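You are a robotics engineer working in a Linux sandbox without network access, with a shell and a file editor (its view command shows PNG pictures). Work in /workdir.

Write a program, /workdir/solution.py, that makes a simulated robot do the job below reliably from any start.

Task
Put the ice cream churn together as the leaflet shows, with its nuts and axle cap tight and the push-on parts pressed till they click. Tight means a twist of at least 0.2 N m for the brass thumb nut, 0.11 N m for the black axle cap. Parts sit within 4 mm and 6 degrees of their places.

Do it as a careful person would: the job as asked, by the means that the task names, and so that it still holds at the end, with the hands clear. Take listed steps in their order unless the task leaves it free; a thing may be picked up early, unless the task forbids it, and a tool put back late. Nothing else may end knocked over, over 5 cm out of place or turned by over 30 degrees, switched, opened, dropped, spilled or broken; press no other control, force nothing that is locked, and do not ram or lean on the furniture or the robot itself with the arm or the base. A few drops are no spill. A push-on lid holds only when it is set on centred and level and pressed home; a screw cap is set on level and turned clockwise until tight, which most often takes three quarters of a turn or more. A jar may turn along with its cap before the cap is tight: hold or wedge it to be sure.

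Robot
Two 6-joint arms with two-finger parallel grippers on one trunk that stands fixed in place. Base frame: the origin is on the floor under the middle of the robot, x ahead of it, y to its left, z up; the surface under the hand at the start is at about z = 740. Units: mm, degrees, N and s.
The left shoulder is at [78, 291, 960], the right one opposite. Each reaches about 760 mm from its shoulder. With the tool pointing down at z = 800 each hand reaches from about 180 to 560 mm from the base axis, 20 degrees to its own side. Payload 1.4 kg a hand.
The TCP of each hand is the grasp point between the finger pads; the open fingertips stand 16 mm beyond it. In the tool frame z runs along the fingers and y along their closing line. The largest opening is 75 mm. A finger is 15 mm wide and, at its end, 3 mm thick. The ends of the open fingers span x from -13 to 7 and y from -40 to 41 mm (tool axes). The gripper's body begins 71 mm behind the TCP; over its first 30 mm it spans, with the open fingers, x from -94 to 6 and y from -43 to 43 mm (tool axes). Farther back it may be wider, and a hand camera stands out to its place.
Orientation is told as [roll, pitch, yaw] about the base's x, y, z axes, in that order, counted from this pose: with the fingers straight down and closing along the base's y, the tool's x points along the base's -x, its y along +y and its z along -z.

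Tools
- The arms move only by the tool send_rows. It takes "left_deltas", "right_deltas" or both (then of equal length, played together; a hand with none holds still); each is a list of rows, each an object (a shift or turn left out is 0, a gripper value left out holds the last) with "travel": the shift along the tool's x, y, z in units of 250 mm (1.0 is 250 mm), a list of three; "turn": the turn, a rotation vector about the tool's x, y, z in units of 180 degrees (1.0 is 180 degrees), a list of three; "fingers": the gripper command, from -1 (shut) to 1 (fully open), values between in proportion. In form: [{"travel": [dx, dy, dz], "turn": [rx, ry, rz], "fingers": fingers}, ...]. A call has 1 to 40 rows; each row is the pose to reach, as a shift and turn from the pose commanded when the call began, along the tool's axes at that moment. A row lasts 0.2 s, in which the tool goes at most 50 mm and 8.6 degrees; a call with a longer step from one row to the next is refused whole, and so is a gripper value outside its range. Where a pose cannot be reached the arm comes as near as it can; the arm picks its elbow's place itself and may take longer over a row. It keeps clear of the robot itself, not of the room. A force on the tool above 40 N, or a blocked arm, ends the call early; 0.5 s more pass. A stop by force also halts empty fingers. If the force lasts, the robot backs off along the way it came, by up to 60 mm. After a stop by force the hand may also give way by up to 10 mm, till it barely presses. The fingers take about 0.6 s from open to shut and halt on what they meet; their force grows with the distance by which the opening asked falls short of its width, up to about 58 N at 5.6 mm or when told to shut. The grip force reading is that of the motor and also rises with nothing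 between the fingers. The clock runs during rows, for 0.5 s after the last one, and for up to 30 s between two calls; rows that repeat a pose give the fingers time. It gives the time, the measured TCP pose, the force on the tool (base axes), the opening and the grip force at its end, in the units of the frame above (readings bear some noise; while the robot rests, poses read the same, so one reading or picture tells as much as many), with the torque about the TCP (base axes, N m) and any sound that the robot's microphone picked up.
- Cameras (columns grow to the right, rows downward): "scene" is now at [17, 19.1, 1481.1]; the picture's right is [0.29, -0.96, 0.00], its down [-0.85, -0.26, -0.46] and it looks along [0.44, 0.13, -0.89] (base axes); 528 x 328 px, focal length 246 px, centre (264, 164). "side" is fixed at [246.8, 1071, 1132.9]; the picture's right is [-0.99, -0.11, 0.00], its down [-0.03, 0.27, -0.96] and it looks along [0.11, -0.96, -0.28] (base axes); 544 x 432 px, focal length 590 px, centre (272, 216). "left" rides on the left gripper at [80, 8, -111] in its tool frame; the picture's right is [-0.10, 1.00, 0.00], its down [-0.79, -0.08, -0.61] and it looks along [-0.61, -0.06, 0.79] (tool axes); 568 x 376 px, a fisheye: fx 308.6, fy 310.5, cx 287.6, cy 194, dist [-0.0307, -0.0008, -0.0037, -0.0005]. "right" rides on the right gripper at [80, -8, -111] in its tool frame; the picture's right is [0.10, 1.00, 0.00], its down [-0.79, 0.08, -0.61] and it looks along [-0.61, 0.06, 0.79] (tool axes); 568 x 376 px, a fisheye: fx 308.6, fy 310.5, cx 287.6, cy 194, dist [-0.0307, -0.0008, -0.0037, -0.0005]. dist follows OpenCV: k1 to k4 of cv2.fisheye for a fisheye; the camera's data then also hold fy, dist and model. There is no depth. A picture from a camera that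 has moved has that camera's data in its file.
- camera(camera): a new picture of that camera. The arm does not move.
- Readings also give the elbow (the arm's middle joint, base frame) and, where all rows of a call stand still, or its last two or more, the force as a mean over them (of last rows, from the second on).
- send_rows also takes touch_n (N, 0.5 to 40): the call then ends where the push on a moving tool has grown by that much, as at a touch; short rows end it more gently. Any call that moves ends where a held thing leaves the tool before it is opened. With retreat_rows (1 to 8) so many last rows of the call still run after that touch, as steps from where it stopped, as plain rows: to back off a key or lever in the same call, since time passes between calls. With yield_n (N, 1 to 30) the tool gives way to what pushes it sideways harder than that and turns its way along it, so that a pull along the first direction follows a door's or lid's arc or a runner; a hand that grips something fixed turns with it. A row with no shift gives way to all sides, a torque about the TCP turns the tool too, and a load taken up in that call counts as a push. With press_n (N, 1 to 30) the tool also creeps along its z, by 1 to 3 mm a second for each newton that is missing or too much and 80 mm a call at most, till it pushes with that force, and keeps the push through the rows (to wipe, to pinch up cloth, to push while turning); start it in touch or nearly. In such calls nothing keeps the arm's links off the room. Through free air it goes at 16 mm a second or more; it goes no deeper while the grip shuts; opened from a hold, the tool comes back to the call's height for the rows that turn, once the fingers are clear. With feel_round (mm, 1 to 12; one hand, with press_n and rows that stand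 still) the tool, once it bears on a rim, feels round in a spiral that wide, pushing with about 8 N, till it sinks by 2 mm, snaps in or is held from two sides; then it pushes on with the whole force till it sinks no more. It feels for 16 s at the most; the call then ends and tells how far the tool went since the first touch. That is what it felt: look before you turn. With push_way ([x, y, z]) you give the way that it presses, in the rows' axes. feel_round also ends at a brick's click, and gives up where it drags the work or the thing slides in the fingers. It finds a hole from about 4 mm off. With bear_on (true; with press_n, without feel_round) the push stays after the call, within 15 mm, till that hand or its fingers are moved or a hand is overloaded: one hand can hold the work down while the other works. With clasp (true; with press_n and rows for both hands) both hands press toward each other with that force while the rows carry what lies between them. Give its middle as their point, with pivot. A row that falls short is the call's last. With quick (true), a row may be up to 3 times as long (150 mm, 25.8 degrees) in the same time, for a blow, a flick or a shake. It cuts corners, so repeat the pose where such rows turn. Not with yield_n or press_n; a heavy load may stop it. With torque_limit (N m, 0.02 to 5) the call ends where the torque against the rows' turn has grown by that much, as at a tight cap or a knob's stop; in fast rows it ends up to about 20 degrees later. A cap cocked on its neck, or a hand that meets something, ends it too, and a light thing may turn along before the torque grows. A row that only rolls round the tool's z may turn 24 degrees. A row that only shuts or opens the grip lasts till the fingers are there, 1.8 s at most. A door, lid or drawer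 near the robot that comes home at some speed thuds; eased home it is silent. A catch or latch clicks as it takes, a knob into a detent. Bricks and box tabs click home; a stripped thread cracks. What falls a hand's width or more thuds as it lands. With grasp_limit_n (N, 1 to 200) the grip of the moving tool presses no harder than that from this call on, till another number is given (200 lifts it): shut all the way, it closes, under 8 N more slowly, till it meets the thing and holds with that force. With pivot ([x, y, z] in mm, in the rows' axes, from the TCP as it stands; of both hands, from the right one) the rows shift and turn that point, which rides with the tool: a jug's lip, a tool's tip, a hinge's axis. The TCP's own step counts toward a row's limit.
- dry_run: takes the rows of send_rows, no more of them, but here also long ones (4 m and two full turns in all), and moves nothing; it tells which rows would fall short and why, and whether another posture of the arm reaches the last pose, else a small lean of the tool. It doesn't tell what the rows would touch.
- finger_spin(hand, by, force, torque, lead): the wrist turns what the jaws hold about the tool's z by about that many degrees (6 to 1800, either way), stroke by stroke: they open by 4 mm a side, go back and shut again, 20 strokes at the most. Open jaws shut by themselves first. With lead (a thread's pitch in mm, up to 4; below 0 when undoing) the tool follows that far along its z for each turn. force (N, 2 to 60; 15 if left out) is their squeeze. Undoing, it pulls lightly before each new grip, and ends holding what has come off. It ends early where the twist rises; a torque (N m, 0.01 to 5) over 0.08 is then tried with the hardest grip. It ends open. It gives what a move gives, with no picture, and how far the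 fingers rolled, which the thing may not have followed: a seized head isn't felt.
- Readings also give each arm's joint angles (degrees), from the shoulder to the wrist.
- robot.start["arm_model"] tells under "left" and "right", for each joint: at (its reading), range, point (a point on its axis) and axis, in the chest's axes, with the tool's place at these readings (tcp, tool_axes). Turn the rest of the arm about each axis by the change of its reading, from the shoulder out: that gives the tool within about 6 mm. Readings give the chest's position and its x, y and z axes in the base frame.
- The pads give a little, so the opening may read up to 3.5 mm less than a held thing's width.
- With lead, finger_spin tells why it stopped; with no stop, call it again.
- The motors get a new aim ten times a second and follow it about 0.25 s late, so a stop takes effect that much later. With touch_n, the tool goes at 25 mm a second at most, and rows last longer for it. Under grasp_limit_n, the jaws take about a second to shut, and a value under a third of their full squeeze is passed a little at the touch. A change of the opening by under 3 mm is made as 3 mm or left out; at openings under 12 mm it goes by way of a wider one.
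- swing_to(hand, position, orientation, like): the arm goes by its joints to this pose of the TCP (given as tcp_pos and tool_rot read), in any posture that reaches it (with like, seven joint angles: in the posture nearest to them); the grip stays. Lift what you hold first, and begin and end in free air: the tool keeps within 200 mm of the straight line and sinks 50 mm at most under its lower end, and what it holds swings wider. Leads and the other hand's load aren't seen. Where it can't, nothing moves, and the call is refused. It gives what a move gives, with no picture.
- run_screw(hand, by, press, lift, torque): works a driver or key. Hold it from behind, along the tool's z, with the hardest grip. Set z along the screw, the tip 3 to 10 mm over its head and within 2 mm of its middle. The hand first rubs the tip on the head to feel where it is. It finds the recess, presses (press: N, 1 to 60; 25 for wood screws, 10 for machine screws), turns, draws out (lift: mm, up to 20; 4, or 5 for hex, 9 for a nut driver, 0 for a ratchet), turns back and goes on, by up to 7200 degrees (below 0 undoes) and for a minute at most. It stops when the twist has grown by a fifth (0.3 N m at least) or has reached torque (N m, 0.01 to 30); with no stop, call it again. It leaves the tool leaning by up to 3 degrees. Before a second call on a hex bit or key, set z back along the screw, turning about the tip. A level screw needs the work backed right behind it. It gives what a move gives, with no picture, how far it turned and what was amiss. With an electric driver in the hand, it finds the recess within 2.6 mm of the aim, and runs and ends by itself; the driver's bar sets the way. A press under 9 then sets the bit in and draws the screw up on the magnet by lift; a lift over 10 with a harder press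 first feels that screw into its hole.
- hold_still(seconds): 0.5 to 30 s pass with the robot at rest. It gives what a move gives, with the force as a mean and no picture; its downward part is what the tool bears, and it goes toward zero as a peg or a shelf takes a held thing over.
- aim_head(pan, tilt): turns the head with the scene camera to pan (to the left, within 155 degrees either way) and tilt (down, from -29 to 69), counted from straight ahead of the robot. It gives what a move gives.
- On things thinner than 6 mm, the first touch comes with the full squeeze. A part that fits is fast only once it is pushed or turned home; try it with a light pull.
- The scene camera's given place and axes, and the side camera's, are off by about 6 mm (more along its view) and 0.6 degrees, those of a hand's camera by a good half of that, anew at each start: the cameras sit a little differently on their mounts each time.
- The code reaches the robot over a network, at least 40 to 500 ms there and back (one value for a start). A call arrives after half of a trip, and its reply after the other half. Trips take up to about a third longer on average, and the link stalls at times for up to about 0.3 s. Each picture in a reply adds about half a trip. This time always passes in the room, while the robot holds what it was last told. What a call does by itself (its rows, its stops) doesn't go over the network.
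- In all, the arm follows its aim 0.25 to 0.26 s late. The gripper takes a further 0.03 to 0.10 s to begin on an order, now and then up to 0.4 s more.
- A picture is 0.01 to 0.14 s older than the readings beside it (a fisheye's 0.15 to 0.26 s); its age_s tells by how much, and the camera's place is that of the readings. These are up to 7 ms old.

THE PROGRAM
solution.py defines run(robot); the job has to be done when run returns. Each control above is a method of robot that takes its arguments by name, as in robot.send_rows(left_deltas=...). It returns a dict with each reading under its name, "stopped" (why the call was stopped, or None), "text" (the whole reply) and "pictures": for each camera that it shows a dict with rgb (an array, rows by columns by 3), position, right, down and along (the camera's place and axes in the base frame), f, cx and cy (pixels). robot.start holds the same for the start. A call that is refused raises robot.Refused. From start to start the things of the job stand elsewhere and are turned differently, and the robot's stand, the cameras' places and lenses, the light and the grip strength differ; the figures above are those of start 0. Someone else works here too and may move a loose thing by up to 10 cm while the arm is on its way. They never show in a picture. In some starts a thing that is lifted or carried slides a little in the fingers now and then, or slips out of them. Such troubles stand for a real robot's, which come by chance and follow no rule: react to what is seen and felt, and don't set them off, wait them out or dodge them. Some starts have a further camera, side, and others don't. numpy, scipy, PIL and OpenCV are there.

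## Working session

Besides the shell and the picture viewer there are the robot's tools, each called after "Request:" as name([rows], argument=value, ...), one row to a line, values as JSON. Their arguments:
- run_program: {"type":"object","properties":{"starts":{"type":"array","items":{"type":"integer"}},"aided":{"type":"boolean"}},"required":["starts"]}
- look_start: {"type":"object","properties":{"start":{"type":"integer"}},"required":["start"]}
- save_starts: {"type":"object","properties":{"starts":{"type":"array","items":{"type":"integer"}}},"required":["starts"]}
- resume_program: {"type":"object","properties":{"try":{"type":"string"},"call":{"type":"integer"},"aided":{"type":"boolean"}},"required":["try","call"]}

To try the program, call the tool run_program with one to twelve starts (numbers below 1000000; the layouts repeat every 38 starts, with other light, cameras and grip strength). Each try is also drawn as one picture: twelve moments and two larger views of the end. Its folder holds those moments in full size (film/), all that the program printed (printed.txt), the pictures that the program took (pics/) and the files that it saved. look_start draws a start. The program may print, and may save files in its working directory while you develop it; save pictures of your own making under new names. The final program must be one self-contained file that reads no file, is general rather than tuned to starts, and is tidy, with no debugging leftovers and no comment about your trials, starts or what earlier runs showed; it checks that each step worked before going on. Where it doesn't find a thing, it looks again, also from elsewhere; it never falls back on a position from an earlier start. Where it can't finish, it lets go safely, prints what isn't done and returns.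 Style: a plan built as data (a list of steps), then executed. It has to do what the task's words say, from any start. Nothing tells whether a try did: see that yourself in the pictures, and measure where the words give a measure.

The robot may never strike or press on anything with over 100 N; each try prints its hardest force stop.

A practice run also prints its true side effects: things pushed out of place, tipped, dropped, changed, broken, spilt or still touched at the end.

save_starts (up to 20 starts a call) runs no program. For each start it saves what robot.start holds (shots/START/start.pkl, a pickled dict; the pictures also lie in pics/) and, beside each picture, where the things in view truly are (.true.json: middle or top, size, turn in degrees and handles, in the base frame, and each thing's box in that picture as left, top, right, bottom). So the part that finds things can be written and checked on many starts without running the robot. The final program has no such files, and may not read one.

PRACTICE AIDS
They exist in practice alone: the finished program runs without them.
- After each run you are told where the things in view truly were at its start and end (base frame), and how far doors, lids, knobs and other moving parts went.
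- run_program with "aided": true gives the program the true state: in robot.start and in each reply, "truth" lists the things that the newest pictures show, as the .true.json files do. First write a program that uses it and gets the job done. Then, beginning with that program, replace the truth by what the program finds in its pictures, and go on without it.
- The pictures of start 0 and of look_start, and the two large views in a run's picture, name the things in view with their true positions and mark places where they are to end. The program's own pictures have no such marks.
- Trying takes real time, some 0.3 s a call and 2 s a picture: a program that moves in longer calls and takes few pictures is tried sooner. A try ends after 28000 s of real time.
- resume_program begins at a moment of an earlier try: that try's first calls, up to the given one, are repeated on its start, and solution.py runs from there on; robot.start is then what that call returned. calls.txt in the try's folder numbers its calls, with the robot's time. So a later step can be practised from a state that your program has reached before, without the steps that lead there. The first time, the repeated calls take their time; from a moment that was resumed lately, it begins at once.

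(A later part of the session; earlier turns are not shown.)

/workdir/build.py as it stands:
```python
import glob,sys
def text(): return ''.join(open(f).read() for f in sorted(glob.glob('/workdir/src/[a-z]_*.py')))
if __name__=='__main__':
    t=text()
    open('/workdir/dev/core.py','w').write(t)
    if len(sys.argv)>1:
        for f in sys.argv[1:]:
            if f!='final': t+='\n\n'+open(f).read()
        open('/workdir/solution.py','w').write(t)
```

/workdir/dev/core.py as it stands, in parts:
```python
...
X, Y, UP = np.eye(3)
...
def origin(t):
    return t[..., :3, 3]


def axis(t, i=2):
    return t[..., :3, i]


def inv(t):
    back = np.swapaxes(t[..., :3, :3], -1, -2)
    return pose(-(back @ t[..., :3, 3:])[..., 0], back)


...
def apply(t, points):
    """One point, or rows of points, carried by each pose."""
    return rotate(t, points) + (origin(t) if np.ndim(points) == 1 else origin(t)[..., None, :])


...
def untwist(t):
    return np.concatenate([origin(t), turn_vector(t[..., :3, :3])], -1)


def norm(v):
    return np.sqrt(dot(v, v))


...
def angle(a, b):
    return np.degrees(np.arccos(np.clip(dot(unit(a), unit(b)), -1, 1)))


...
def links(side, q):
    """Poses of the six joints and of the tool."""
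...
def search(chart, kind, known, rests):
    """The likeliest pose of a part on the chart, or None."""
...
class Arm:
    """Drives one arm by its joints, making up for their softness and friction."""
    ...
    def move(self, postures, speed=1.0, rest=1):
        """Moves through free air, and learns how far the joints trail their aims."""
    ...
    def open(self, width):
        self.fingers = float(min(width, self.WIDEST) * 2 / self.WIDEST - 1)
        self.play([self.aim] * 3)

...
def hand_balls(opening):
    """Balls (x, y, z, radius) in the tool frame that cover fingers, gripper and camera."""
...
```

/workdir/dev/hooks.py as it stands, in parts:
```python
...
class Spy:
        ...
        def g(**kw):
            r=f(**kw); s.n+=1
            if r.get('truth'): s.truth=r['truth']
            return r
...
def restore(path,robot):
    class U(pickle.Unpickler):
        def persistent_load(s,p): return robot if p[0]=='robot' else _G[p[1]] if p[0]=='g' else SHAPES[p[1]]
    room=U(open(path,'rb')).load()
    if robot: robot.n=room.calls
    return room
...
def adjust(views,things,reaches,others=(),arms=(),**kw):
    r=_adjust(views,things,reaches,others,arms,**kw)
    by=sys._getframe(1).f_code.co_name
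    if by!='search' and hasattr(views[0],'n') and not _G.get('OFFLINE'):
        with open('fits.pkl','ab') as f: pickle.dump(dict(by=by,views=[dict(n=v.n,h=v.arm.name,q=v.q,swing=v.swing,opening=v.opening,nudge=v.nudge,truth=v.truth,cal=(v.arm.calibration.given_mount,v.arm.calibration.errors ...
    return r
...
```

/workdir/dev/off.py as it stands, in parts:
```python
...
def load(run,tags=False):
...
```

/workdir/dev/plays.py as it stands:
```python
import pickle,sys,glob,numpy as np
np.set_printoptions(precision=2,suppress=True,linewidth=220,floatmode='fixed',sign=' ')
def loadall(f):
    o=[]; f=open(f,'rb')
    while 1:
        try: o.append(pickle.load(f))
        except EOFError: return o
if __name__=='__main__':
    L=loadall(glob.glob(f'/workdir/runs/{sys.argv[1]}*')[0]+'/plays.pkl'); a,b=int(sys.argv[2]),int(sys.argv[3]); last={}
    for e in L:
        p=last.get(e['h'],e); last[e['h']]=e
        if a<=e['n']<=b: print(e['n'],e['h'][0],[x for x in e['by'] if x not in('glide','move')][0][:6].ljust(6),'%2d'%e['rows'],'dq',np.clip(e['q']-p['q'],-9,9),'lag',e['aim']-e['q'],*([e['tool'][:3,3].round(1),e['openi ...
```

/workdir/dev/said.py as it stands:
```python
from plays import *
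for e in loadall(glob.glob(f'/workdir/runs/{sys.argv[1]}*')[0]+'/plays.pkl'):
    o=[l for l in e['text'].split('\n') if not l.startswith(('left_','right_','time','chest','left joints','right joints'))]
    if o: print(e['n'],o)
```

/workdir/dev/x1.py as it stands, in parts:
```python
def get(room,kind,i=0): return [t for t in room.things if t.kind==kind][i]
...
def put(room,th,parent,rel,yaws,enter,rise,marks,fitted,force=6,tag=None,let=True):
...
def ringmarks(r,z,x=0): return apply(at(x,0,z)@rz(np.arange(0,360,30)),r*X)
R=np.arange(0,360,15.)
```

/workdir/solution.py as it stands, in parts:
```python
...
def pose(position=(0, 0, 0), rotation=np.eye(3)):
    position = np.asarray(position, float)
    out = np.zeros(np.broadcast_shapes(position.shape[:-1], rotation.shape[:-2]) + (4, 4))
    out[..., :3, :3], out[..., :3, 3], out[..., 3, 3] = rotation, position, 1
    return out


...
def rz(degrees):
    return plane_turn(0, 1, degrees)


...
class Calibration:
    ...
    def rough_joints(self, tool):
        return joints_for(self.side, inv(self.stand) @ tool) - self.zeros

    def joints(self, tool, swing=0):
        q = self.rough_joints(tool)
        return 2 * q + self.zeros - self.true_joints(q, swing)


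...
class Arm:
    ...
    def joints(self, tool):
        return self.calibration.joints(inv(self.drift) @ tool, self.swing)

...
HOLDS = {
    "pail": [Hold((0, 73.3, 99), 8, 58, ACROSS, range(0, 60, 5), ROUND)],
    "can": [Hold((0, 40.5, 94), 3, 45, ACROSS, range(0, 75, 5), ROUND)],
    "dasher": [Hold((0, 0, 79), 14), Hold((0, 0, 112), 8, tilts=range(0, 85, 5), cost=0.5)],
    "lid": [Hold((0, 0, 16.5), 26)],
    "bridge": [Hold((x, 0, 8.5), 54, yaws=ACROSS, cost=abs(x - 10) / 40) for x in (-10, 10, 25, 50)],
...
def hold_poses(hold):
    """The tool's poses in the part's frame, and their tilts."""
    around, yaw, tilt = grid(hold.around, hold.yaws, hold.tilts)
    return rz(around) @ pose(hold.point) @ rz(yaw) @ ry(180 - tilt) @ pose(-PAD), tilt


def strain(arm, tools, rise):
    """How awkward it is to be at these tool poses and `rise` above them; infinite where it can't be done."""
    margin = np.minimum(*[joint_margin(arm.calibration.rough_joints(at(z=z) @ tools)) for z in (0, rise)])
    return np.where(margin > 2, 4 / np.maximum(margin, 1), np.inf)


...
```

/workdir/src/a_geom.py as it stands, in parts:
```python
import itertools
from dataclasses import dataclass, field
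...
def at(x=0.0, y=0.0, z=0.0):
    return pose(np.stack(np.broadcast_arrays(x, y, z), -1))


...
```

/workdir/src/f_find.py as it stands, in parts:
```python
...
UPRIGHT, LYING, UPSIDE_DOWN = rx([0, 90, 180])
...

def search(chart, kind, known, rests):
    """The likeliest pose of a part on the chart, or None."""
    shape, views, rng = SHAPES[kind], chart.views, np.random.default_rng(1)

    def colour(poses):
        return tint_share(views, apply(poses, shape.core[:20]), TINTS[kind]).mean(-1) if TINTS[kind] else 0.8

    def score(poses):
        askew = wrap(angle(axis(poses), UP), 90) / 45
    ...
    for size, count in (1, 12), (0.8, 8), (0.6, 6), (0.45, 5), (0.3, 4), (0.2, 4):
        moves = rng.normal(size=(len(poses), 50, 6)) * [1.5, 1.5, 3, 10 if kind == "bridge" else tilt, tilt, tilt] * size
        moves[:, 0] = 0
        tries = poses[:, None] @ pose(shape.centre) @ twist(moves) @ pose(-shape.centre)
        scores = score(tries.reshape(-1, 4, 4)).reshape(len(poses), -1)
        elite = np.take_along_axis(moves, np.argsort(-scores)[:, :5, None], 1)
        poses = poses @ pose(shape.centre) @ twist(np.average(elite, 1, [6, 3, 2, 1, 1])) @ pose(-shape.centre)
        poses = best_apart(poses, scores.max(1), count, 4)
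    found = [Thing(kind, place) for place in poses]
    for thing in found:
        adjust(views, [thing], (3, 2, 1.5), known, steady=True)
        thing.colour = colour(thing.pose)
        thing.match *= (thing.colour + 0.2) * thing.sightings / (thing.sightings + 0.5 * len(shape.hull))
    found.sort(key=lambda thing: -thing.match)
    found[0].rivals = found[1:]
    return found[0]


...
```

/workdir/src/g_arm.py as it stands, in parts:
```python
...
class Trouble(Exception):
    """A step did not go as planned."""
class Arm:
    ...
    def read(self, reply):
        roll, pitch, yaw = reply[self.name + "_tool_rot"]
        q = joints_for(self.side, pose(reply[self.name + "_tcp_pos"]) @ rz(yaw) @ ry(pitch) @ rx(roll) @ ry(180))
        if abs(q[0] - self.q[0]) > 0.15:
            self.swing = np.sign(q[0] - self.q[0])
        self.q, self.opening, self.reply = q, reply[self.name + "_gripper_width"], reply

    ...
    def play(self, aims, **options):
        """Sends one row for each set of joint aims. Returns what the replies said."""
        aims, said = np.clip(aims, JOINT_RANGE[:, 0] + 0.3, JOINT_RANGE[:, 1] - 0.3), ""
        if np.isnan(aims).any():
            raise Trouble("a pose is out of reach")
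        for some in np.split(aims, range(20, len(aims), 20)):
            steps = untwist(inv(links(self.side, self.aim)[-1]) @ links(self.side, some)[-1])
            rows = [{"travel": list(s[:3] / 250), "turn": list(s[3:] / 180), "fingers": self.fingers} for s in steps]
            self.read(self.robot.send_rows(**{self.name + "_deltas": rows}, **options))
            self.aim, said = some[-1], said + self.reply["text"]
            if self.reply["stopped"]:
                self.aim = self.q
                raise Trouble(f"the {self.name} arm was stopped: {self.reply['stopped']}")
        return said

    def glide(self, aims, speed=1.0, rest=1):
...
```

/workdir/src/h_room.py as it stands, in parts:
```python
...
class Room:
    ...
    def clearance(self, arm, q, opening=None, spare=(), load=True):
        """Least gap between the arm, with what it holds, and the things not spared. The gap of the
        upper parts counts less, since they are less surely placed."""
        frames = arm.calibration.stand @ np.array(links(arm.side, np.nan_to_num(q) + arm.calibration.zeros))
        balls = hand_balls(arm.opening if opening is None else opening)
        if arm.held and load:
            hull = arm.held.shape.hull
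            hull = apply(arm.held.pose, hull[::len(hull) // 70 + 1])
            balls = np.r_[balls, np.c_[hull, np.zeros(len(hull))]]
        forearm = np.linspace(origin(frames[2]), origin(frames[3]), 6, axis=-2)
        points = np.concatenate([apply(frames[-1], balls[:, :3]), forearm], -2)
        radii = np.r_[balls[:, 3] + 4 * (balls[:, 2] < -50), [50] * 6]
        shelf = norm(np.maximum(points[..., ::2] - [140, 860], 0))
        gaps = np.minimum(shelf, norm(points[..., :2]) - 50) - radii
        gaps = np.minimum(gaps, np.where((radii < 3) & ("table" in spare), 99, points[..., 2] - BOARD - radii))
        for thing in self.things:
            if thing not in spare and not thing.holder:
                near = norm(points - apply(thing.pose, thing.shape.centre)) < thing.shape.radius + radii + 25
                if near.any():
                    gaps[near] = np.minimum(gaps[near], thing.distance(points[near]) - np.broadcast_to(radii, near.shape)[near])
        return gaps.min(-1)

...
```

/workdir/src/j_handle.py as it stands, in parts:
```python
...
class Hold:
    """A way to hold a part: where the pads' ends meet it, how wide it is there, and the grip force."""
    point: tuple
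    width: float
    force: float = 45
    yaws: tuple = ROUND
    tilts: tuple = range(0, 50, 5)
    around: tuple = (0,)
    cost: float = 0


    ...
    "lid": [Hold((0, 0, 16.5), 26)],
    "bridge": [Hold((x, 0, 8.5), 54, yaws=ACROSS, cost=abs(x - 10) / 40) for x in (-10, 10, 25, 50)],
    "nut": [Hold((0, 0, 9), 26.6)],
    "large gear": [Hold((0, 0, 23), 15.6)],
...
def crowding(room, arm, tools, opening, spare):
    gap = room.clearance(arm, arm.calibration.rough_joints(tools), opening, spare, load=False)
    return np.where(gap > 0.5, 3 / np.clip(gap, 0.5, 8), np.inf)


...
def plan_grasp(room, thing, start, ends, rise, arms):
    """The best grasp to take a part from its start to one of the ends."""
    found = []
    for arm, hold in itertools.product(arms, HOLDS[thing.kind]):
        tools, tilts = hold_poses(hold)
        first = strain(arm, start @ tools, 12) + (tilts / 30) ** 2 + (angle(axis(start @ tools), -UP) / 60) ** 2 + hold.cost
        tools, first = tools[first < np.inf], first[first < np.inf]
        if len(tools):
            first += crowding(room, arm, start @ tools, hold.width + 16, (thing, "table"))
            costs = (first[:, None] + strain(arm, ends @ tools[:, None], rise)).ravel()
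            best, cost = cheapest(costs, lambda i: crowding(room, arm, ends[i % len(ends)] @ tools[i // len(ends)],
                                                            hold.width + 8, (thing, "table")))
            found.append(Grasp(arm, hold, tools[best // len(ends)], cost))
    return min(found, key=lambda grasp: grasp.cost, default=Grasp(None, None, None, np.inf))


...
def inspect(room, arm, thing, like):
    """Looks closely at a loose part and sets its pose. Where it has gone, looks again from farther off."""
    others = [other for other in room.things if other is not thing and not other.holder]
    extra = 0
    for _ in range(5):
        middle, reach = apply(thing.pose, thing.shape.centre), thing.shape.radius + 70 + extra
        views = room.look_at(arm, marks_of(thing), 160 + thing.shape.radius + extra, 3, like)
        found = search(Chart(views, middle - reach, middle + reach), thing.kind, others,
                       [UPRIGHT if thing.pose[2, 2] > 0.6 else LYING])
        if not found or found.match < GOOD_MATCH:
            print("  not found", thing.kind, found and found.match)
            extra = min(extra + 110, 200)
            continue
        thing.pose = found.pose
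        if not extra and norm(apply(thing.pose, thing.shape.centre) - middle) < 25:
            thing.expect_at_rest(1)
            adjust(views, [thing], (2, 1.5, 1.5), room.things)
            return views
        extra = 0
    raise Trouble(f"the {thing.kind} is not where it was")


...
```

View /workdir/v/a.png

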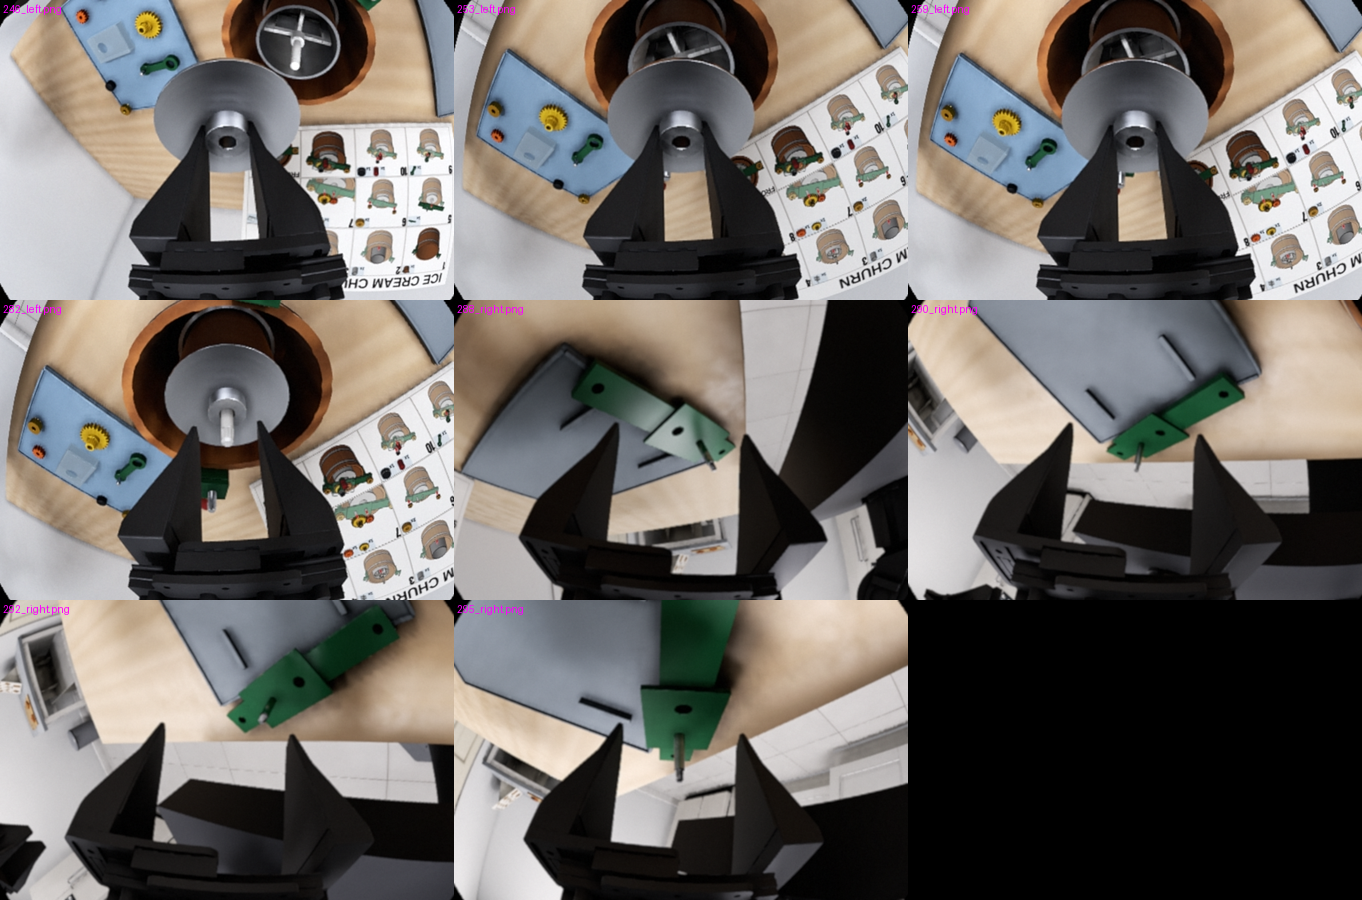

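```bash
cd /workdir && cat > dev/x3.py <<'E'
import re
def run(robot):
    robot=Spy(robot); a=Arm(robot,'right'); Arm(robot,'left').move(Arm.PARKED); rng=np.random.default_rng(0); out=[]
    for q0 in ([40,25,80,70,90,0.],[10,15,105,60,90,0.]):
        a.move(np.array(q0),rest=3); n=0
        while n<90:
            q=rng.uniform([30,0,24,-20,60,-118] if q0[0]>20 else [-60,-10,90,-30,60,-118],[100,100,140,88,120,118] if q0[0]>20 else [80,80,160,88,120,118]); t=links(-1,q)[-1]
            if t[2,3]<745 or t[2,3]>1050 or angle(axis(t),-UP)>55 or t[0,3]>330 or t[0,3]<60: continue
            n+=1; Q=np.linspace(a.aim,q,41)[1:]; steps=untwist(inv(links(-1,a.aim)[-1])@links(-1,Q)[-1])
            try: r=robot.dry_run(right_deltas=[{"travel": list(s[:3] / 250), "turn": list(s[3:] / 180)} for s in steps])
            except robot.Refused as e: print(e); continue
            out.append((Q,r['text']))
    pickle.dump(out,open('dry.pkl','wb')); print(list(r),out[0][1][:300])
E
python3 build.py dev/hooks.py dev/x3.py
```

```text
(no output)
```

Request:
run_program(starts=[29], aided=true)

```text
start 29: the program ran to its end; ended at 95 s after 183 calls; force stops 0; side effects: none; picture: runs/017_start29/film.png
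truly, at the start (base frame, mm): wooden churn pail middle [401.0, 6.0, 815.0], turned 128.0 degrees; cream can middle [488.0, 393.0, 798.0], turned -74.0 degrees; white dasher middle [522.0, 278.0, 817.0], turned -74.0 degrees; can lid middle [411.0, 308.0, 759.0], turned -74.0 degrees; green gear bridge middle [258.0, 271.0, 773.0], turned 115.0 degrees; large yellow gear middle [356.0, -224.0, 762.0], turned -92.0 degrees; brass thumb nut middle [255.0, -281.0, 755.0], turned -50.0 degrees; brass thumb nut middle [513.0, -399.0, 755.0], turned 68.0 degrees; small orange gear middle [276.0, -354.0, 753.0], turned -92.0 degrees; clear gear cover middle [356.0, -323.0, 757.0], turned -92.0 degrees; green crank middle [435.0, -248.0, 760.0], turned -2.0 degrees; black axle cap middle [444.0, -398.0, 756.0], turned -7.0 degrees; red crank grip middle [588.0, -237.0, 751.0], turned -90.0 degrees; blue gear board middle [379.0, -293.0, 745.0], turned -92.0 degrees; grey can board middle [419.0, 310.0, 747.0], turned -74.0 degrees
truly, at the end (base frame, mm): wooden churn pail middle [401.0, 6.0, 815.0], turned 128.0 degrees; cream can middle [488.0, 393.0, 798.0], turned -74.0 degrees; white dasher middle [522.0, 278.0, 817.0], turned -74.0 degrees; can lid middle [411.0, 308.0, 759.0], turned -74.0 degrees; green gear bridge middle [258.0, 271.0, 773.0], turned 115.0 degrees; large yellow gear middle [356.0, -224.0, 762.0], turned -92.0 degrees; brass thumb nut middle [255.0, -281.0, 755.0], turned -50.0 degrees; brass thumb nut middle [513.0, -399.0, 755.0], turned 68.0 degrees; small orange gear middle [276.0, -354.0, 753.0], turned -92.0 degrees; clear gear cover middle [356.0, -323.0, 757.0], turned -92.0 degrees; green crank middle [435.0, -248.0, 760.0], turned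 -2.0 degrees; black axle cap middle [444.0, -398.0, 756.0], turned -7.0 degrees; red crank grip middle [588.0, -237.0, 751.0], turned -90.0 degrees; blue gear board middle [379.0, -293.0, 745.0], turned -92.0 degrees; grey can board middle [419.0, 310.0, 747.0], turned -74.0 degrees
['stopped', 'text', 'every row is in reach', 'truth', 'pictures'] every row is in reach
```

```bash
cd /workdir/dev && cat > t20.py <<'E'
from core import *
import pickle,re
np.set_printoptions(precision=0,suppress=True,linewidth=200)
L=pickle.load(open('../runs/017_start29/dry.pkl','rb'))
B=[(Q,t) for Q,t in L if 'every row' not in t]; print(len(L),len(B)); print(B[0][1][:500])
for Q,t in B[:60]:
    m=re.search(r'rows? (\d+)[^:]*: ([^;]*)',t); k=int(m.group(1))-1; f=links(-1,Q[k]); b=apply(f[-1],hand_balls(75)[:,:3]); i=(b[:,0]-hand_balls(75)[:,3]).argmin()
    print(Q[k],m.group(2)[-12:],origin(f[2]),origin(f[3]),origin(f[-1]),b[i],hand_balls(75)[i])
E
python3 t20.py | sed 's/\. / /g;s/\.\]/]/g;s/  */ /g'
```

```text
180 80
right hand would fall short: row 35, 36, 37, 38, 39, 40 (row 35: the arm would meet the robot's body; short by 12.0 mm and 1.0 degrees; no clear posture reaches the last pose from here)
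[ 81 52 60 30 107 26] robot's body [ 96 -74 1122] [ 136 172 1083] [183 279 869] [ 86 159 903] [ 96 0 -126 27]
[ 86 35 86 49 107 -67] robot's body [ 73 -130 1177] [ 90 110 1102] [179 124 881] [ 86 120 1047] [ -44 0 -185 42]
[ 68 30 100 40 90 51] robot's body [ 118 -158 1188] [ 203 52 1076] [178 79 835] [ 77 31 947] [ 96 0 -126 27]
[ 78 42 91 1 102 -47] robot's body [ 99 -107 1156] [ 143 109 1032] [237 235 850] [147 148 993] [ -44 0 -185 42]
[ 64 21 124 9 88 -19] robot's body [ 110 -199 1207] [ 194 -28 1041] [232 30 807] [173 18 856] [ -6 50 -58 13]
[71 67 44 51 86 22] robot's body [ 148 -51 1062] [ 231 184 1028] [214 223 788] [148 117 884] [ 96 0 -126 27]
[ 65 37 94 47 82 -41] robot's body [ 134 -137 1171] [ 227 66 1054] [220 40 810] [160 86 880] [-68 50 -58 13]
[ 61 43 89 73 79 -46] robot's body [ 158 -126 1154] [ 268 67 1034] [202 -48 828] [160 24 889] [-68 50 -58 13]
[ 59 31 104 71 81 -67] robot's body [ 141 -165 1185] [ 252 19 1053] [201 -95 841] [146 -46 913] [-68 50 -58 13]
[ 72 31 111 5 96 -34] robot's body [ 109 -153 1187] [ 170 35 1030] [241 117 812] [178 65 984] [ -44 0 -185 42]
[ 37 24 117 71 83 74] robot's body [ 163 -224 1201] [ 323 -105 1046] [ 178 -136 855] [173 -44 984] [ 96 0 -126 27]
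[ 60 40 91 71 80 -45] robot's body [ 154 -134 1161] [ 264 60 1042] [204 -48 831] [161 21 892] [-68 50 -58 13]
[ 81 56 32 71 85 -25] he other arm [ 98 -63 1106] [ 137 177 1173] [149 223 933] [ 83 249 1007] [-68 50 -58 13]
[ 85 44 43 72 107 -77] he other arm [ 77 -98 1151] [ 98 142 1226] [ 194 207 1018] [ 94 163 1174] [ -44 0 -185 42]
[ 72 25 109 22 89 -59] robot's body [ 101 -175 1199] [ 168 32 1071] [225 92 841] [133 95 918] [-80 40 -80 17]
[68 47 74 30 69 88] robot's body [ 140 -102 1140] [ 230 121 1065] [175 255 879] [ 105 200 1010] [ 96 0 -126 27]
[ 48 15 134 74 111 -5] robot's body [ 118 -236 1215] [ 238 -102 1039] [ 162 -282 900] [ 141 -250 1053] [ 96 0 -126 27]
[ 39 23 118 66 88 86] robot's body [ 156 -223 1203] [ 313 -98 1049] [ 195 -127 838] [179 -24 957] [ 96 0 -126 27]
[ 76 39 86 24 87 -65] robot's body [ 104 -118 1164] [ 160 110 1073] [216 207 855] [122 183 926] [-80 40 -80 17]
[ 76 57 53 77 103 -8] robot's body [ 116 -66 1105] [ 175 178 1077] [201 98 850] [ 169 172 1022] [ -44 0 -185 42]
[ 41 42 118 59 84 -57] robot's body [ 209 -171 1156] [315 -80 946] [ 196 -207 773] [ 156 -206 785] [-4 39 13 2]
[ 83 40 59 42 81 -40] he other arm [ 83 -110 1161] [ 113 140 1181] [130 265 971] [ 58 244 1065] [-80 40 -80 17]
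[ 80 49 67 76 111 -26] robot's body [ 97 -85 1135] [ 139 158 1085] [203 66 875] [ 131 149 1030] [ -44 0 -185 42]
[ 71 43 94 56 119 14] robot's body [ 126 -110 1152] [ 195 89 1013] [233 -22 805] [134 -60 922] [ 96 0 -126 27]
[ 70 24 101 38 68 -86] robot's body [ 104 -182 1202] [ 186 39 1112] [188 112 878] [123 68 968] [-80 40 -80 17]
[ 59 34 102 68 72 -89] robot's body [ 147 -155 1178] [ 257 27 1043] [196 -56 819] [148 -43 909] [-68 50 -58 13]
[ 67 32 102 55 107 -53] robot's body [ 122 -151 1183] [ 205 50 1055] [258 -40 839] [168 24 886] [-80 40 -80 17]
[ 40 25 121 76 96 77] robot's body [ 159 -216 1200] [ 303 -94 1032] [ 157 -184 857] [135 -64 958] [ 96 0 -126 27]
[ 68 34 110 36 108 -32] robot's body [ 123 -146 1180] [ 196 34 1019] [252 -25 794] [191 37 963] [ -44 0 -185 42]
[ 74 34 90 45 106 32] robot's body [ 106 -138 1178] [ 172 89 1091] [196 93 848] [ 88 19 938] [ 96 0 -126 27]
[ 72 33 90 67 109 34] robot's body [ 109 -145 1182] [ 182 83 1100] [188 1 870] [ 82 -30 984] [ 96 0 -126 27]
[ 58 17 129 30 90 73] robot's body [ 112 -218 1212] [ 213 -60 1044] [179 -35 803] [ 82 -17 927] [ 96 0 -126 27]
[ 56 19 112 61 85 62] robot's body [ 120 -213 1210] [ 246 -27 1095] [163 -55 869] [ 94 -26 1008] [ 96 0 -126 27]
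[63 71 43 79 66 61] robot's body [ 182 -59 1045] [294 162 997] [169 144 799] [143 148 955] [ 96 0 -126 27]
[ 53 28 112 69 95 -21] robot's body [ 148 -184 1192] [ 270 -22 1042] [ 203 -161 854] [ 169 -117 907] [ -6 50 -58 13]
[ 64 17 114 22 66 45] robot's body [ 102 -215 1213] [ 202 -13 1099] [149 94 895] [ 82 -14 990] [ 96 0 -126 27]
[ 72 22 107 63 101 -20] robot's body [ 97 -187 1205] [ 168 30 1099] [185 -68 879] [125 9 911] [-68 50 -58 13]
[ 48 52 92 72 73 -17] robot's body [ 212 -131 1124] [341 13 962] [198 -91 795] [160 -76 803] [ 6 39 13 2]
[-22 51 125 49 94 6] robot's body [ 269 -386 1125] [ 340 -415 885] [ 151 -345 747] [ 123 -376 747] [ 6 -39 13 2]
[-30 14 132 56 81 7] robot's body [ 133 -342 1216] [ 294 -433 1045] [ 196 -342 842] [ 157 -329 995] [ 96 0 -126 27]
[ 9 9 138 71 96 -51] robot's body [ 120 -291 1221] [ 302 -263 1049] [ 145 -337 880] [ 107 -324 889] [ 6 39 13 2]
[-13 13 130 63 87 36] robot's body [ 138 -318 1217] [ 326 -363 1056] [ 198 -299 858] [ 162 -319 857] [ 6 -39 13 2]
[ 44 9 136 29 73 60] robot's body [ 104 -258 1221] [ 241 -127 1054] [182 -64 832] [108 -77 972] [ 96 0 -126 27]
[ 35 25 126 53 86 8] robot's body [ 168 -224 1199] [ 308 -125 1014] [ 185 -190 813] [ 154 -208 968] [ 96 0 -126 27]
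[-18 11 140 74 73 48] robot's body [ 129 -322 1219] [ 291 -373 1032] [ 143 -242 898] [ 104 -247 908] [ 6 -39 13 2]
[ 59 -2 145 35 111 -31] robot's body [ 65 -292 1224] [ 166 -124 1065] [ 221 -191 844] [ 162 -118 1009] [ -44 0 -185 42]
[-54 30 131 52 60 -73] robot's body [ 149 -422 1189] [ 230 -534 978] [ 187 -395 782] [ 78 -487 851] [ 96 0 -126 27]
[ 76 -9 143 22 101 -65] robot's body [ 55 -321 1221] [ 109 -109 1096] [196 -50 879] [ 111 -85 1045] [ -44 0 -185 42]
[ 19 0 136 79 102 20] robot's body [ 79 -293 1224] [ 281 -223 1089] [ 124 -298 917] [ 99 -245 1064] [ 96 0 -126 27]
[-28 23 131 58 71 -73] robot's body [ 169 -357 1203] [ 311 -431 1008] [ 192 -354 808] [ 154 -477 899] [ 96 0 -126 27]
[ 35 36 121 65 103 -11] robot's body [ 204 -201 1174] [ 328 -116 971] [ 199 -261 826] [ 161 -247 819] [ 6 39 13 2]
[ 13 7 138 52 87 -27] robot's body [ 109 -289 1222] [ 294 -246 1055] [ 191 -282 837] [ 158 -340 980] [ 96 0 -126 27]
[-10 10 135 61 85 -11] robot's body [ 125 -312 1220] [ 312 -346 1054] [ 172 -315 857] [ 137 -337 1009] [ 96 0 -126 27]
[ 57 21 124 17 74 3] robot's body [ 124 -203 1206] [ 228 -45 1040] [204 9 805] [ 159 -116 891] [ 96 0 -126 27]
[ 58 46 101 -1 80 71] robot's body [ 172 -123 1144] [270 34 973] [275 170 773] [161 118 871] [ 96 0 -126 27]
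[-25 2 149 27 104 47] robot's body [ 88 -313 1224] [ 241 -386 1037] [ 217 -385 793] [ 175 -391 858] [ -6 -50 -58 13]
[ 32 12 136 53 101 61] robot's body [ 123 -261 1218] [ 277 -165 1043] [ 183 -217 822] [ 123 -129 939] [ 96 0 -126 27]
[-40 2 136 58 80 37] robot's body [ 81 -317 1224] [ 241 -451 1083] [ 203 -347 868] [ 160 -381 922] [ -6 -50 -58 13]
[ -8 3 138 59 69 -17] robot's body [ 94 -305 1224] [ 293 -334 1071] [ 182 -269 866] [ 122 -333 998] [ 96 0 -126 27]
[ 45 24 127 53 86 -60] robot's body [ 150 -211 1202] [ 273 -89 1018] [ 210 -190 804] [ 165 -122 866] [-68 50 -58 13]
```

```bash
cd /workdir/dev && cat > t20.py <<'E'
from core import *
import pickle,re
np.set_printoptions(precision=0,suppress=True,linewidth=200)
L=pickle.load(open('../runs/017_start29/dry.pkl','rb'))
hit=[];free=[]
for Q,t in L:
    if 'every row' in t: free+=list(Q); continue
    m=re.search(r'rows? (\d+)[^:]*: ([^;]*)',t); k=int(m.group(1))-1; free+=list(Q[:k])
    if 'body' in m.group(2): hit.append(Q[k])
hit=np.array(hit);free=np.array(free); H=hand_balls(75)
def gap(Q,x=150,z=875,r=60):
    f=links(-1,Q); p=np.concatenate([apply(f[-1],H[:,:3]),np.linspace(origin(f[2]),origin(f[3]),6,axis=-2)],1); R=np.r_[H[:,3],[50]*6]
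    a=norm(np.maximum(p[...,::2]-[x,z],0))-R; b=norm(p[...,:2])-r-R
    return a.min(1),b.min(1),a.argmin(1),p
a,b,i,p=gap(hit); g=np.minimum(a,b); print(np.sort(g))
for k in np.argsort(-g)[:10]: t=links(-1,hit[k])[-1]; print(hit[k],a[k].round(),b[k].round(),H[i[k]],p[k,i[k]],'nearest in tool',apply(inv(t),np.minimum(p[k,i[k]],[150,999,875])))
a,b,i,p=gap(free); print(np.sort(a)[:40],np.sort(b)[:20])
E
python3 t20.py | sed 's/\. / /g;s/\.\]/]/g;s/  */ /g'
```

```text
[-27 -26 -24 -18 -18 -16 -13 -12 -10 -10 -9 -8 -6 -5 -5 -4 -4 -4 -4 -3 -3 -3 -3 -3 -2 -2 -2 -2 -1 -1 -0 -0 2 3 4 4 4 4 5.
 5 5 6 6 6 6 6 7 7 8 8 8 8 8 8 8 9 9 10 10 10 10 10 11 11 11 12 12 12 12 12 13 13 13 14 15 16 20]
[ -8 3 138 59 69 -17] 20.0 209.0 [ 6 39 13 2] [ 172 -229 872] nearest in tool [27 40 19]
[-18 11 140 74 73 48] 16.0 207.0 [ 6 39 13 2] [ 168 -215 878] nearest in tool [ 5 25 25]
[-38 20 142 41 61 111] 15.0 285.0 [-80 -40 -80 17] [ 182 -366 868] nearest in tool [-109 -54 -81]
[ 19 0 136 79 102 20] 14.0 177.0 [-4 39 13 2] [ 116 -267 890] nearest in tool [-12 44 25]
[-26 24 122 62 104 -59] 13.0 286.0 [ 6 39 13 2] [ 165 -422 846] nearest in tool [15 47 21]
[ 10 9 138 54 96 -48] 13.0 203.0 [ 6 39 13 2] [ 164 -312 835] nearest in tool [12 51 18]
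[ 47 39 122 51 103 -25] 13.0 138.0 [ -6 50 -58 13] [ 176 -168 824] nearest in tool [ -1 75 -53]
[-30 14 132 56 81 7] 12.0 257.0 [ 6 -39 13 2] [ 164 -365 828] nearest in tool [ 16 -48 16]
[ 44 9 136 29 73 60] 12.0 45.0 [ 6 -39 13 2] [164 -95 812] nearest in tool [ 18 -43 15]
[-25 2 149 27 104 47] 12.0 216.0 [ -6 -50 -58 13] [ 175 -391 858] nearest in tool [ 2 -74 -56]
[-27 -27 -27 -27 -24 -19 -18 -15 -13 -12 -12 -11 -11 -10 -8 -8 -8 -8 -8 -8 -6 -6 -5 -5 -5 -4 -3 -3 -3 -3 -3 -3 -2 -2 -2 -2 -2 -2 -2.
 -2] [-54 -47 -40 -34 -27 -27 -25 -22 -21 -21 -19 -18 -18 -18 -17 -15 -14 -13 -13 -12]
```

```bash
cd /workdir && cat > dev/ed.py <<'E'
def sub(f,a,b):
    f='/workdir/'+f; s=open(f).read(); assert s.count(a)>=1,(f,a); open(f,'w').write(s.replace(a,b,1))
def between(f,a,b,new):
    f='/workdir/'+f; s=open(f).read(); i=s.index(a); j=s.index(b,i+1) if b else len(s); open(f,'w').write(s[:i]+new+s[j:])
E
cd dev; python3 - <<'E'
from ed import *
sub('src/h_room.py','''        shelf = norm(np.maximum(points[..., ::2] - [140, 860], 0))
        gaps = np.minimum(shelf, norm(points[..., :2]) - 50) - radii
''','''        body = [norm(np.maximum(points[..., ::2] - [150, 875], 0)) - 18, norm(points[..., :2]) - 45,
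                norm(points[..., :2] - [60, -300 * arm.side]) - 70]
        gaps = np.min(body, 0) - radii
''')
sub('src/g_arm.py','''            if self.reply["stopped"]:
                self.aim = self.q
                raise Trouble(f"the {self.name} arm was stopped: {self.reply['stopped']}")
        return said
''','''            if self.reply["stopped"] or "out of reach" in self.reply["text"]:
                why = self.reply["stopped"] or "out of reach"
                self.rebase()
                raise Trouble(f"the {self.name} arm was stopped: {why}")
        return said

    def rebase(self):
        """Sets the aim to where the arm stands, after the robot has changed it by itself."""
        self.aim = self.q
        with contextlib.suppress(self.robot.Refused):
            self.read(self.robot.swing_to(hand=self.name, position=self.reply[self.name + "_tcp_pos"],
                                          orientation=self.reply[self.name + "_tool_rot"]))
''')
sub('src/a_geom.py','import itertools','import contextlib\nimport itertools')
sub('src/f_find.py','def search(chart, kind, known, rests):','def search(chart, kind, known, rests, hints=()):')
sub('src/f_find.py','for place in poses]\n    for thing in found:\n        adjust(views, [thing], (3, 2, 1.5)','for place in [*poses, *hints]]\n    for thing in found:\n        adjust(views, [thing], (4, 3, 2, 1.5)')
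sub('src/j_handle.py','else LYING])','else LYING], [thing.pose])')
E
cd ..; cat > dev/x2.py <<'E'
def run(robot):
    robot=Spy(robot); room=restore('/workdir/runs/016_start29/lid.pkl',robot)
    pail,can,dasher,lid,bridge=[get(room,k) for k in ('pail','can','dasher','lid','bridge')]
    put(room,bridge,pail,at(z=129),R[::12],24,32,np.r_[ringmarks(10,130,90),ringmarks(10,130,-90)],[pail,dasher,lid],12)
    put(room,get(room,'nut'),pail,at(90,0,137),R,13,25,ringmarks(10,140,90),[pail,bridge],9,let=False)
E
python3 build.py dev/hooks.py dev/x1.py dev/x2.py; cd dev; python3 -c "
exec(open('../solution.py').read())
room=restore('/workdir/runs/016_start29/lid.pkl',None)
print(room.clearance(room.arms[1],np.array([[72,67,46,38,79,-42.],[72,73,38,38,79,-42.]]),75,room.things+['table']))"
```

```text
[-9.65 -4.37]
```

Request:
resume_program(try="016_start29", call=240, aided=true)

```text
start 29: the program crashed; ended at 567 s after 14 calls; force stops 0; side effects: none; picture: runs/018_start29/film.png
truly, at the start (base frame, mm): wooden churn pail middle [401.0, 6.0, 815.0], turned 128.0 degrees; cream can middle [488.0, 393.0, 798.0], turned -74.0 degrees; white dasher middle [522.0, 278.0, 817.0], turned -74.0 degrees; can lid middle [411.0, 308.0, 759.0], turned -74.0 degrees; green gear bridge middle [258.0, 271.0, 773.0], turned 115.0 degrees; large yellow gear middle [356.0, -224.0, 762.0], turned -92.0 degrees; brass thumb nut middle [255.0, -281.0, 755.0], turned -50.0 degrees; brass thumb nut middle [513.0, -399.0, 755.0], turned 68.0 degrees; small orange gear middle [276.0, -354.0, 753.0], turned -92.0 degrees; clear gear cover middle [356.0, -323.0, 757.0], turned -92.0 degrees; green crank middle [435.0, -248.0, 760.0], turned -2.0 degrees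; black axle cap middle [444.0, -398.0, 756.0], turned -7.0 degrees; red crank grip middle [588.0, -237.0, 751.0], turned -90.0 degrees; blue gear board middle [379.0, -293.0, 745.0], turned -92.0 degrees; grey can board middle [419.0, 310.0, 747.0], turned -74.0 degrees
truly, at the end (base frame, mm): wooden churn pail middle [401.0, 6.0, 815.0], turned 128.0 degrees; cream can middle [401.0, 5.0, 800.0], turned -129.0 degrees; white dasher middle [402.0, 5.0, 823.0], turned -112.0 degrees; can lid middle [401.0, 6.0, 855.0], turned 178.0 degrees; green gear bridge middle [258.0, 271.0, 772.0], turned 115.0 degrees; large yellow gear middle [356.0, -224.0, 762.0], turned -92.0 degrees; brass thumb nut middle [255.0, -281.0, 755.0], turned -50.0 degrees; brass thumb nut middle [513.0, -399.0, 755.0], turned 68.0 degrees; small orange gear middle [276.0, -354.0, 753.0], turned -92.0 degrees; clear gear cover middle [356.0, -323.0, 757.0], turned -92.0 degrees; green crank middle [435.0, -248.0, 760.0], turned -2.0 degrees; black axle cap middle [444.0, -398.0, 756.0], turned -7.0 degrees; red crank grip middle [588.0, -237.0, 751.0], turned -90.0 degrees; grey can board middle [419.0, 310.0, 747.0], turned -74.0 degrees
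## bridge 0.42 [263.8  273.71 749.12] 16.2
 grasp right 4.0 35.0 [ 70.  61.  65.  18.  76. -44.]
Traceback (most recent call last):
  File "solution.py", line 1401, in run
    put(room,bridge,pail,at(z=129),R[::12],24,32,np.r_[ringmarks(10,130,90),ringmarks(10,130,-90)],[pail,dasher,lid],12)
    ~~~^^^^^^^^^^^^^^^^^^^^^^^^^^^^^^^^^^^^^^^^^^^^^^^^^^^^^^^^^^^^^^^^^^^^^^^^^^^^^^^^^^^^^^^^^^^^^^^^^^^^^^^^^^^^^^^^^
  File "solution.py", line 1366, in put
    arm=take(room,th,parent.pose@rel@rz(yaws),rise); tag=tag or th.kind.replace(' ','_')
  File "solution.py", line 1364, in take
    pick(room,th,g,V); return g.arm
    ~~~~^^^^^^^^^^^^^
  File "solution.py", line 1276, in pick
    arm.slide(tool, 0.2)
    ~~~~~~~~~^^^^^^^^^^^
  File "solution.py", line 963, in slide
    self.move(self.joints(self.tool @ twist(np.linspace(0, way, int(norm(way) / 12) + 2)[1:])), speed, rest)
    ~~~~~~~~~^^^^^^^^^^^^^^^^^^^^^^^^^^^^^^^^^^^^^^^^^^^^^^^^^^^^^^^^^^^^^^^^^^^^^^^^^^^^^^^^^^^^^^^^^^^^^^^
  File "solution.py", line 956, in move
    self.glide(np.stack([postures[:-1] + leads, postures[1:] + leads], 1).reshape(-1, 6), speed, rest)
    ~~~~~~~~~~^^^^^^^^^^^^^^^^^^^^^^^^^^^^^^^^^^^^^^^^^^^^^^^^^^^^^^^^^^^^^^^^^^^^^^^^^^^^^^^^^^^^^^^^
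  File "solution.py", line 944, in glide
    return self.play(np.transpose([np.interp(np.r_[marks, [gone[-1]] * rest], gone, j) for j in fine.T]))
           ~~~~~~~~~^^^^^^^^^^^^^^^^^^^^^^^^^^^^^^^^^^^^^^^^^^^^^^^^^^^^^^^^^^^^^^^^^^^^^^^^^^^^^^^^^^^^^
  File "solution.py", line 1331, in _logplay
    try: return _play(s,aims,**kw)
                ~~~~~^^^^^^^^^^^^^
  File "solution.py", line 926, in play
    raise Trouble(f"the {self.name} arm was stopped: {why}")
<run_path>.Trouble: the right arm was stopped: out of reach
```

```bash
cd /workdir/dev; python3 said.py 018; python3 plays.py 018 250 262 v; cat > t21.py <<'E'
exec(open('../solution.py').read())
from plays import loadall
room=restore('/workdir/runs/016_start29/lid.pkl',None)
F=loadall('../runs/018_start29/fits.pkl'); print([t for t in F[-1]['views'][-1]['truth'] if 'bridge' in t['name']])
b=get(room,'bridge'); print(apply(b.pose,25*UP),angle(axis(b.pose),UP))
for f in F: b.pose=f['things'][0]['pose']; print(apply(b.pose,25*UP),angle(axis(b.pose),UP),f['things'][0]['match'])
arm=room.arms[0]; ends=get(room,'pail').pose@at(z=129)@rz([0,180])
for hold in HOLDS['bridge'][1:2]:
    tools,tilts=hold_poses(hold)
    for t,ti in list(zip(tools,tilts))[::2]: print(ti,arm.calibration.rough_joints(b.pose@t),strain(arm,b.pose@t,12),room.clearance(arm,arm.calibration.rough_joints(b.pose@t[None]),70,(b,'table')),strain(arm,ends@t,32))
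e=loadall('../runs/018_start29/plays.pkl')[-1]; print(e['q'],room.clearance(room.arms[1],e['q'][None],70,room.things+['table']),room.arms[1].calibration.zeros)
E
python3 t21.py
```

```text
250 r open    3 dq [ 0.03  0.00  0.02 -0.02  0.10 -0.03] lag [-0.14 -1.01  0.31  0.10 -0.50 -0.48] [ 320.70  226.30  868.70] 70.0
251 r go     12 dq [ 4.10  7.24  2.97 -9.00  0.11  9.00] lag [ 0.01  0.80 -0.67  0.64  0.42  0.27] [ 273.20  237.30  792.00] 70.0
254 r slide   6 dq [ 1.22  5.97 -6.37  0.27  0.67  0.80] lag [ 0.12  0.15  0.07 -0.05  0.19  0.07] [ 268.80  255.10  769.40] 70.0
[{'name': 'green gear bridge', 'centre': [258.0, 271.0, 772.0], 'size': [206.0, 54.0, 50.0], 'yaw': 115.0, 'tilt': 16, 'foot_top_z': [737.0, 808.0]}]
[ 257.49  272.27  771.94] 16.410954220534432
[ 257.13  271.75  773.13] 16.15278199181037 0.41671464653080686
[ 257.29  271.73  773.67] 16.34811326259643 0.3397646977427443
0 [ -1.06  -0.14 170.41  -3.94  94.64 108.49] inf [-23.41] [ inf  inf]
10 [   9.83    1.14  164.97    7.00  105.57  120.20] inf [-19.80] [  inf  0.29]
20 [  18.45    6.86  157.60   18.58  113.65  131.63] inf [-14.56] [  inf  0.12]
30 [  24.78   15.09  148.97   30.79  118.98  142.46] inf [-7.85] [  inf  0.08]
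40 [  29.21   24.57  139.58   43.37  122.13  152.45] inf [ 0.13] [  inf  0.08]
0 [ 23.60   8.56 157.68   3.11 100.36 -47.32] 1.7270632150155076 [-17.25] [ inf  inf]
10 [ 16.81   2.39 164.91  -5.54  91.31 -54.58] inf [-22.36] [ 0.22   inf]
20 [  7.68  -0.86 170.68 -13.28  79.80 -62.60] inf [-24.02] [ 0.11   inf]
30 [ -3.61   0.51 174.32 -19.93  66.06 -71.87] inf [-23.17] [ 0.08   inf]
40 [-15.89   6.93 174.96 -23.55  51.36 -83.22] inf [-19.83] [ 0.09   inf]
[ 69.55  59.84  66.37  17.64  76.61 -44.16] [ 6.00] [-0.15  0.65  0.30  0.65 -0.60 -1.74]
```

```bash
cd /workdir/dev; python3 - <<'E'
from ed import *
sub('src/j_handle.py','for x in (-10, 10, 25, 50)],','for x in (-10, 10, 25, 50)]\n    + [Hold((36, 0, 22), 8, 58, cost=0.5)],')
sub('src/h_room.py','- [150, 875], 0)) - 18','- [155, 880], 0)) - 18')
E
cd ..; python3 build.py dev/hooks.py dev/x1.py dev/x2.py
```

```text
(no output)
```

Request:
resume_program(try="016_start29", call=240, aided=true)

```text
start 29: the program crashed; ended at 559 s after 10 calls; force stops 0; side effects: none; picture: runs/019_start29/film.png
truly, at the start (base frame, mm): wooden churn pail middle [401.0, 6.0, 815.0], turned 128.0 degrees; cream can middle [488.0, 393.0, 798.0], turned -74.0 degrees; white dasher middle [522.0, 278.0, 817.0], turned -74.0 degrees; can lid middle [411.0, 308.0, 759.0], turned -74.0 degrees; green gear bridge middle [258.0, 271.0, 773.0], turned 115.0 degrees; large yellow gear middle [356.0, -224.0, 762.0], turned -92.0 degrees; brass thumb nut middle [255.0, -281.0, 755.0], turned -50.0 degrees; brass thumb nut middle [513.0, -399.0, 755.0], turned 68.0 degrees; small orange gear middle [276.0, -354.0, 753.0], turned -92.0 degrees; clear gear cover middle [356.0, -323.0, 757.0], turned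 -92.0 degrees; green crank middle [435.0, -248.0, 760.0], turned -2.0 degrees; black axle cap middle [444.0, -398.0, 756.0], turned -7.0 degrees; red crank grip middle [588.0, -237.0, 751.0], turned -90.0 degrees; blue gear board middle [379.0, -293.0, 745.0], turned -92.0 degrees; grey can board middle [419.0, 310.0, 747.0], turned -74.0 degrees
truly, at the end (base frame, mm): wooden churn pail middle [401.0, 6.0, 815.0], turned 128.0 degrees; cream can middle [401.0, 5.0, 800.0], turned -129.0 degrees; white dasher middle [402.0, 5.0, 823.0], turned -112.0 degrees; can lid middle [401.0, 6.0, 855.0], turned 178.0 degrees; green gear bridge middle [258.0, 271.0, 772.0], turned 115.0 degrees; large yellow gear middle [356.0, -224.0, 762.0], turned -92.0 degrees; brass thumb nut middle [255.0, -281.0, 755.0], turned -50.0 degrees; brass thumb nut middle [513.0, -399.0, 755.0], turned 68.0 degrees; small orange gear middle [276.0, -354.0, 753.0], turned -92.0 degrees; clear gear cover middle [356.0, -323.0, 757.0], turned -92.0 degrees; green crank middle [435.0, -248.0, 760.0], turned -2.0 degrees; black axle cap middle [444.0, -398.0, 756.0], turned -7.0 degrees; red crank grip middle [588.0, -237.0, 751.0], turned -90.0 degrees; grey can board middle [419.0, 310.0, 747.0], turned -74.0 degrees; churn leaflet middle [711.0, 70.0, 873.0], turned -89.0 degrees
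## bridge 0.37 [264.31 273.26 749.13] 15.6
 grasp right 4.6 40.0 [ 68.  59.  71.  11.  72. -44.]
Traceback (most recent call last):
  File "solution.py", line 1402, in run
    put(room,bridge,pail,at(z=129),R[::12],24,32,np.r_[ringmarks(10,130,90),ringmarks(10,130,-90)],[pail,dasher,lid],12)
    ~~~^^^^^^^^^^^^^^^^^^^^^^^^^^^^^^^^^^^^^^^^^^^^^^^^^^^^^^^^^^^^^^^^^^^^^^^^^^^^^^^^^^^^^^^^^^^^^^^^^^^^^^^^^^^^^^^^^
  File "solution.py", line 1367, in put
    arm=take(room,th,parent.pose@rel@rz(yaws),rise); tag=tag or th.kind.replace(' ','_')
  File "solution.py", line 1365, in take
    pick(room,th,g,V); return g.arm
    ~~~~^^^^^^^^^^^^^
  File "solution.py", line 1272, in pick
    room.go(arm, arm.joints(thing.pose @ grasp.tool @ at(z=-32)), rest=3)
    ~~~~~~~^^^^^^^^^^^^^^^^^^^^^^^^^^^^^^^^^^^^^^^^^^^^^^^^^^^^^^^^^^^^^^
  File "solution.py", line 1071, in go
    way = np.vstack([arm.q, self.route(arm, goal)])
                            ~~~~~~~~~~^^^^^^^^^^^
  File "solution.py", line 1067, in route
    raise Trouble("no clear way was found")
<run_path>.Trouble: no clear way was found
```

```bash
cd /workdir/dev; python3 - <<'E'
from ed import *
sub('src/j_handle.py','tilts: tuple = range(0, 50, 5)','tilts: tuple = range(-35, 50, 5)')
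sub('src/j_handle.py','''            first += crowding(room, arm, start @ tools, hold.width + 16, (thing, "table"))
''','''            first += np.maximum(*[crowding(room, arm, start @ tools @ at(z=-back), hold.width + 16, (thing, "table")) for back in (0, 32)])
''')
E
cd ..; python3 build.py dev/hooks.py dev/x1.py dev/x2.py; cd dev; cat > t21.py <<'E'
exec(open('../solution.py').read())
room=restore('/workdir/runs/016_start29/lid.pkl',None)
b=get(room,'bridge'); ends=get(room,'pail').pose@at(z=129)@rz([0,180])
for arm in room.arms:
    t=time.time(); g=plan_grasp(room,b,b.pose,ends,32,[arm]); print(g.cost,time.time()-t)
    if g.arm: print(g.hold.point,arm.joints(b.pose@g.tool),arm.joints(ends@g.tool),axis(g.tool))
E
python3 t21.py
```

```text
2.864595940494211 0.016187191009521484
(36, 0, 22) [-22.62  22.14 139.44  30.13  73.34  23.97] [[22.16 33.61 89.84 58.31 59.77 85.36]
 [  nan   nan   nan   nan   nan   nan]] [-0.25  0.43 -0.87]
4.904588970662823 0.013548851013183594
(-10, 0, 8.5) [ 68.31  59.18  71.35  10.09  72.1  -44.64] [[ 30.94  47.36  61.81  75.95  49.73 -97.5 ]
 [ 53.02  53.81  49.6   87.52 128.1  110.79]] [ 0.64  0.   -0.77]
```

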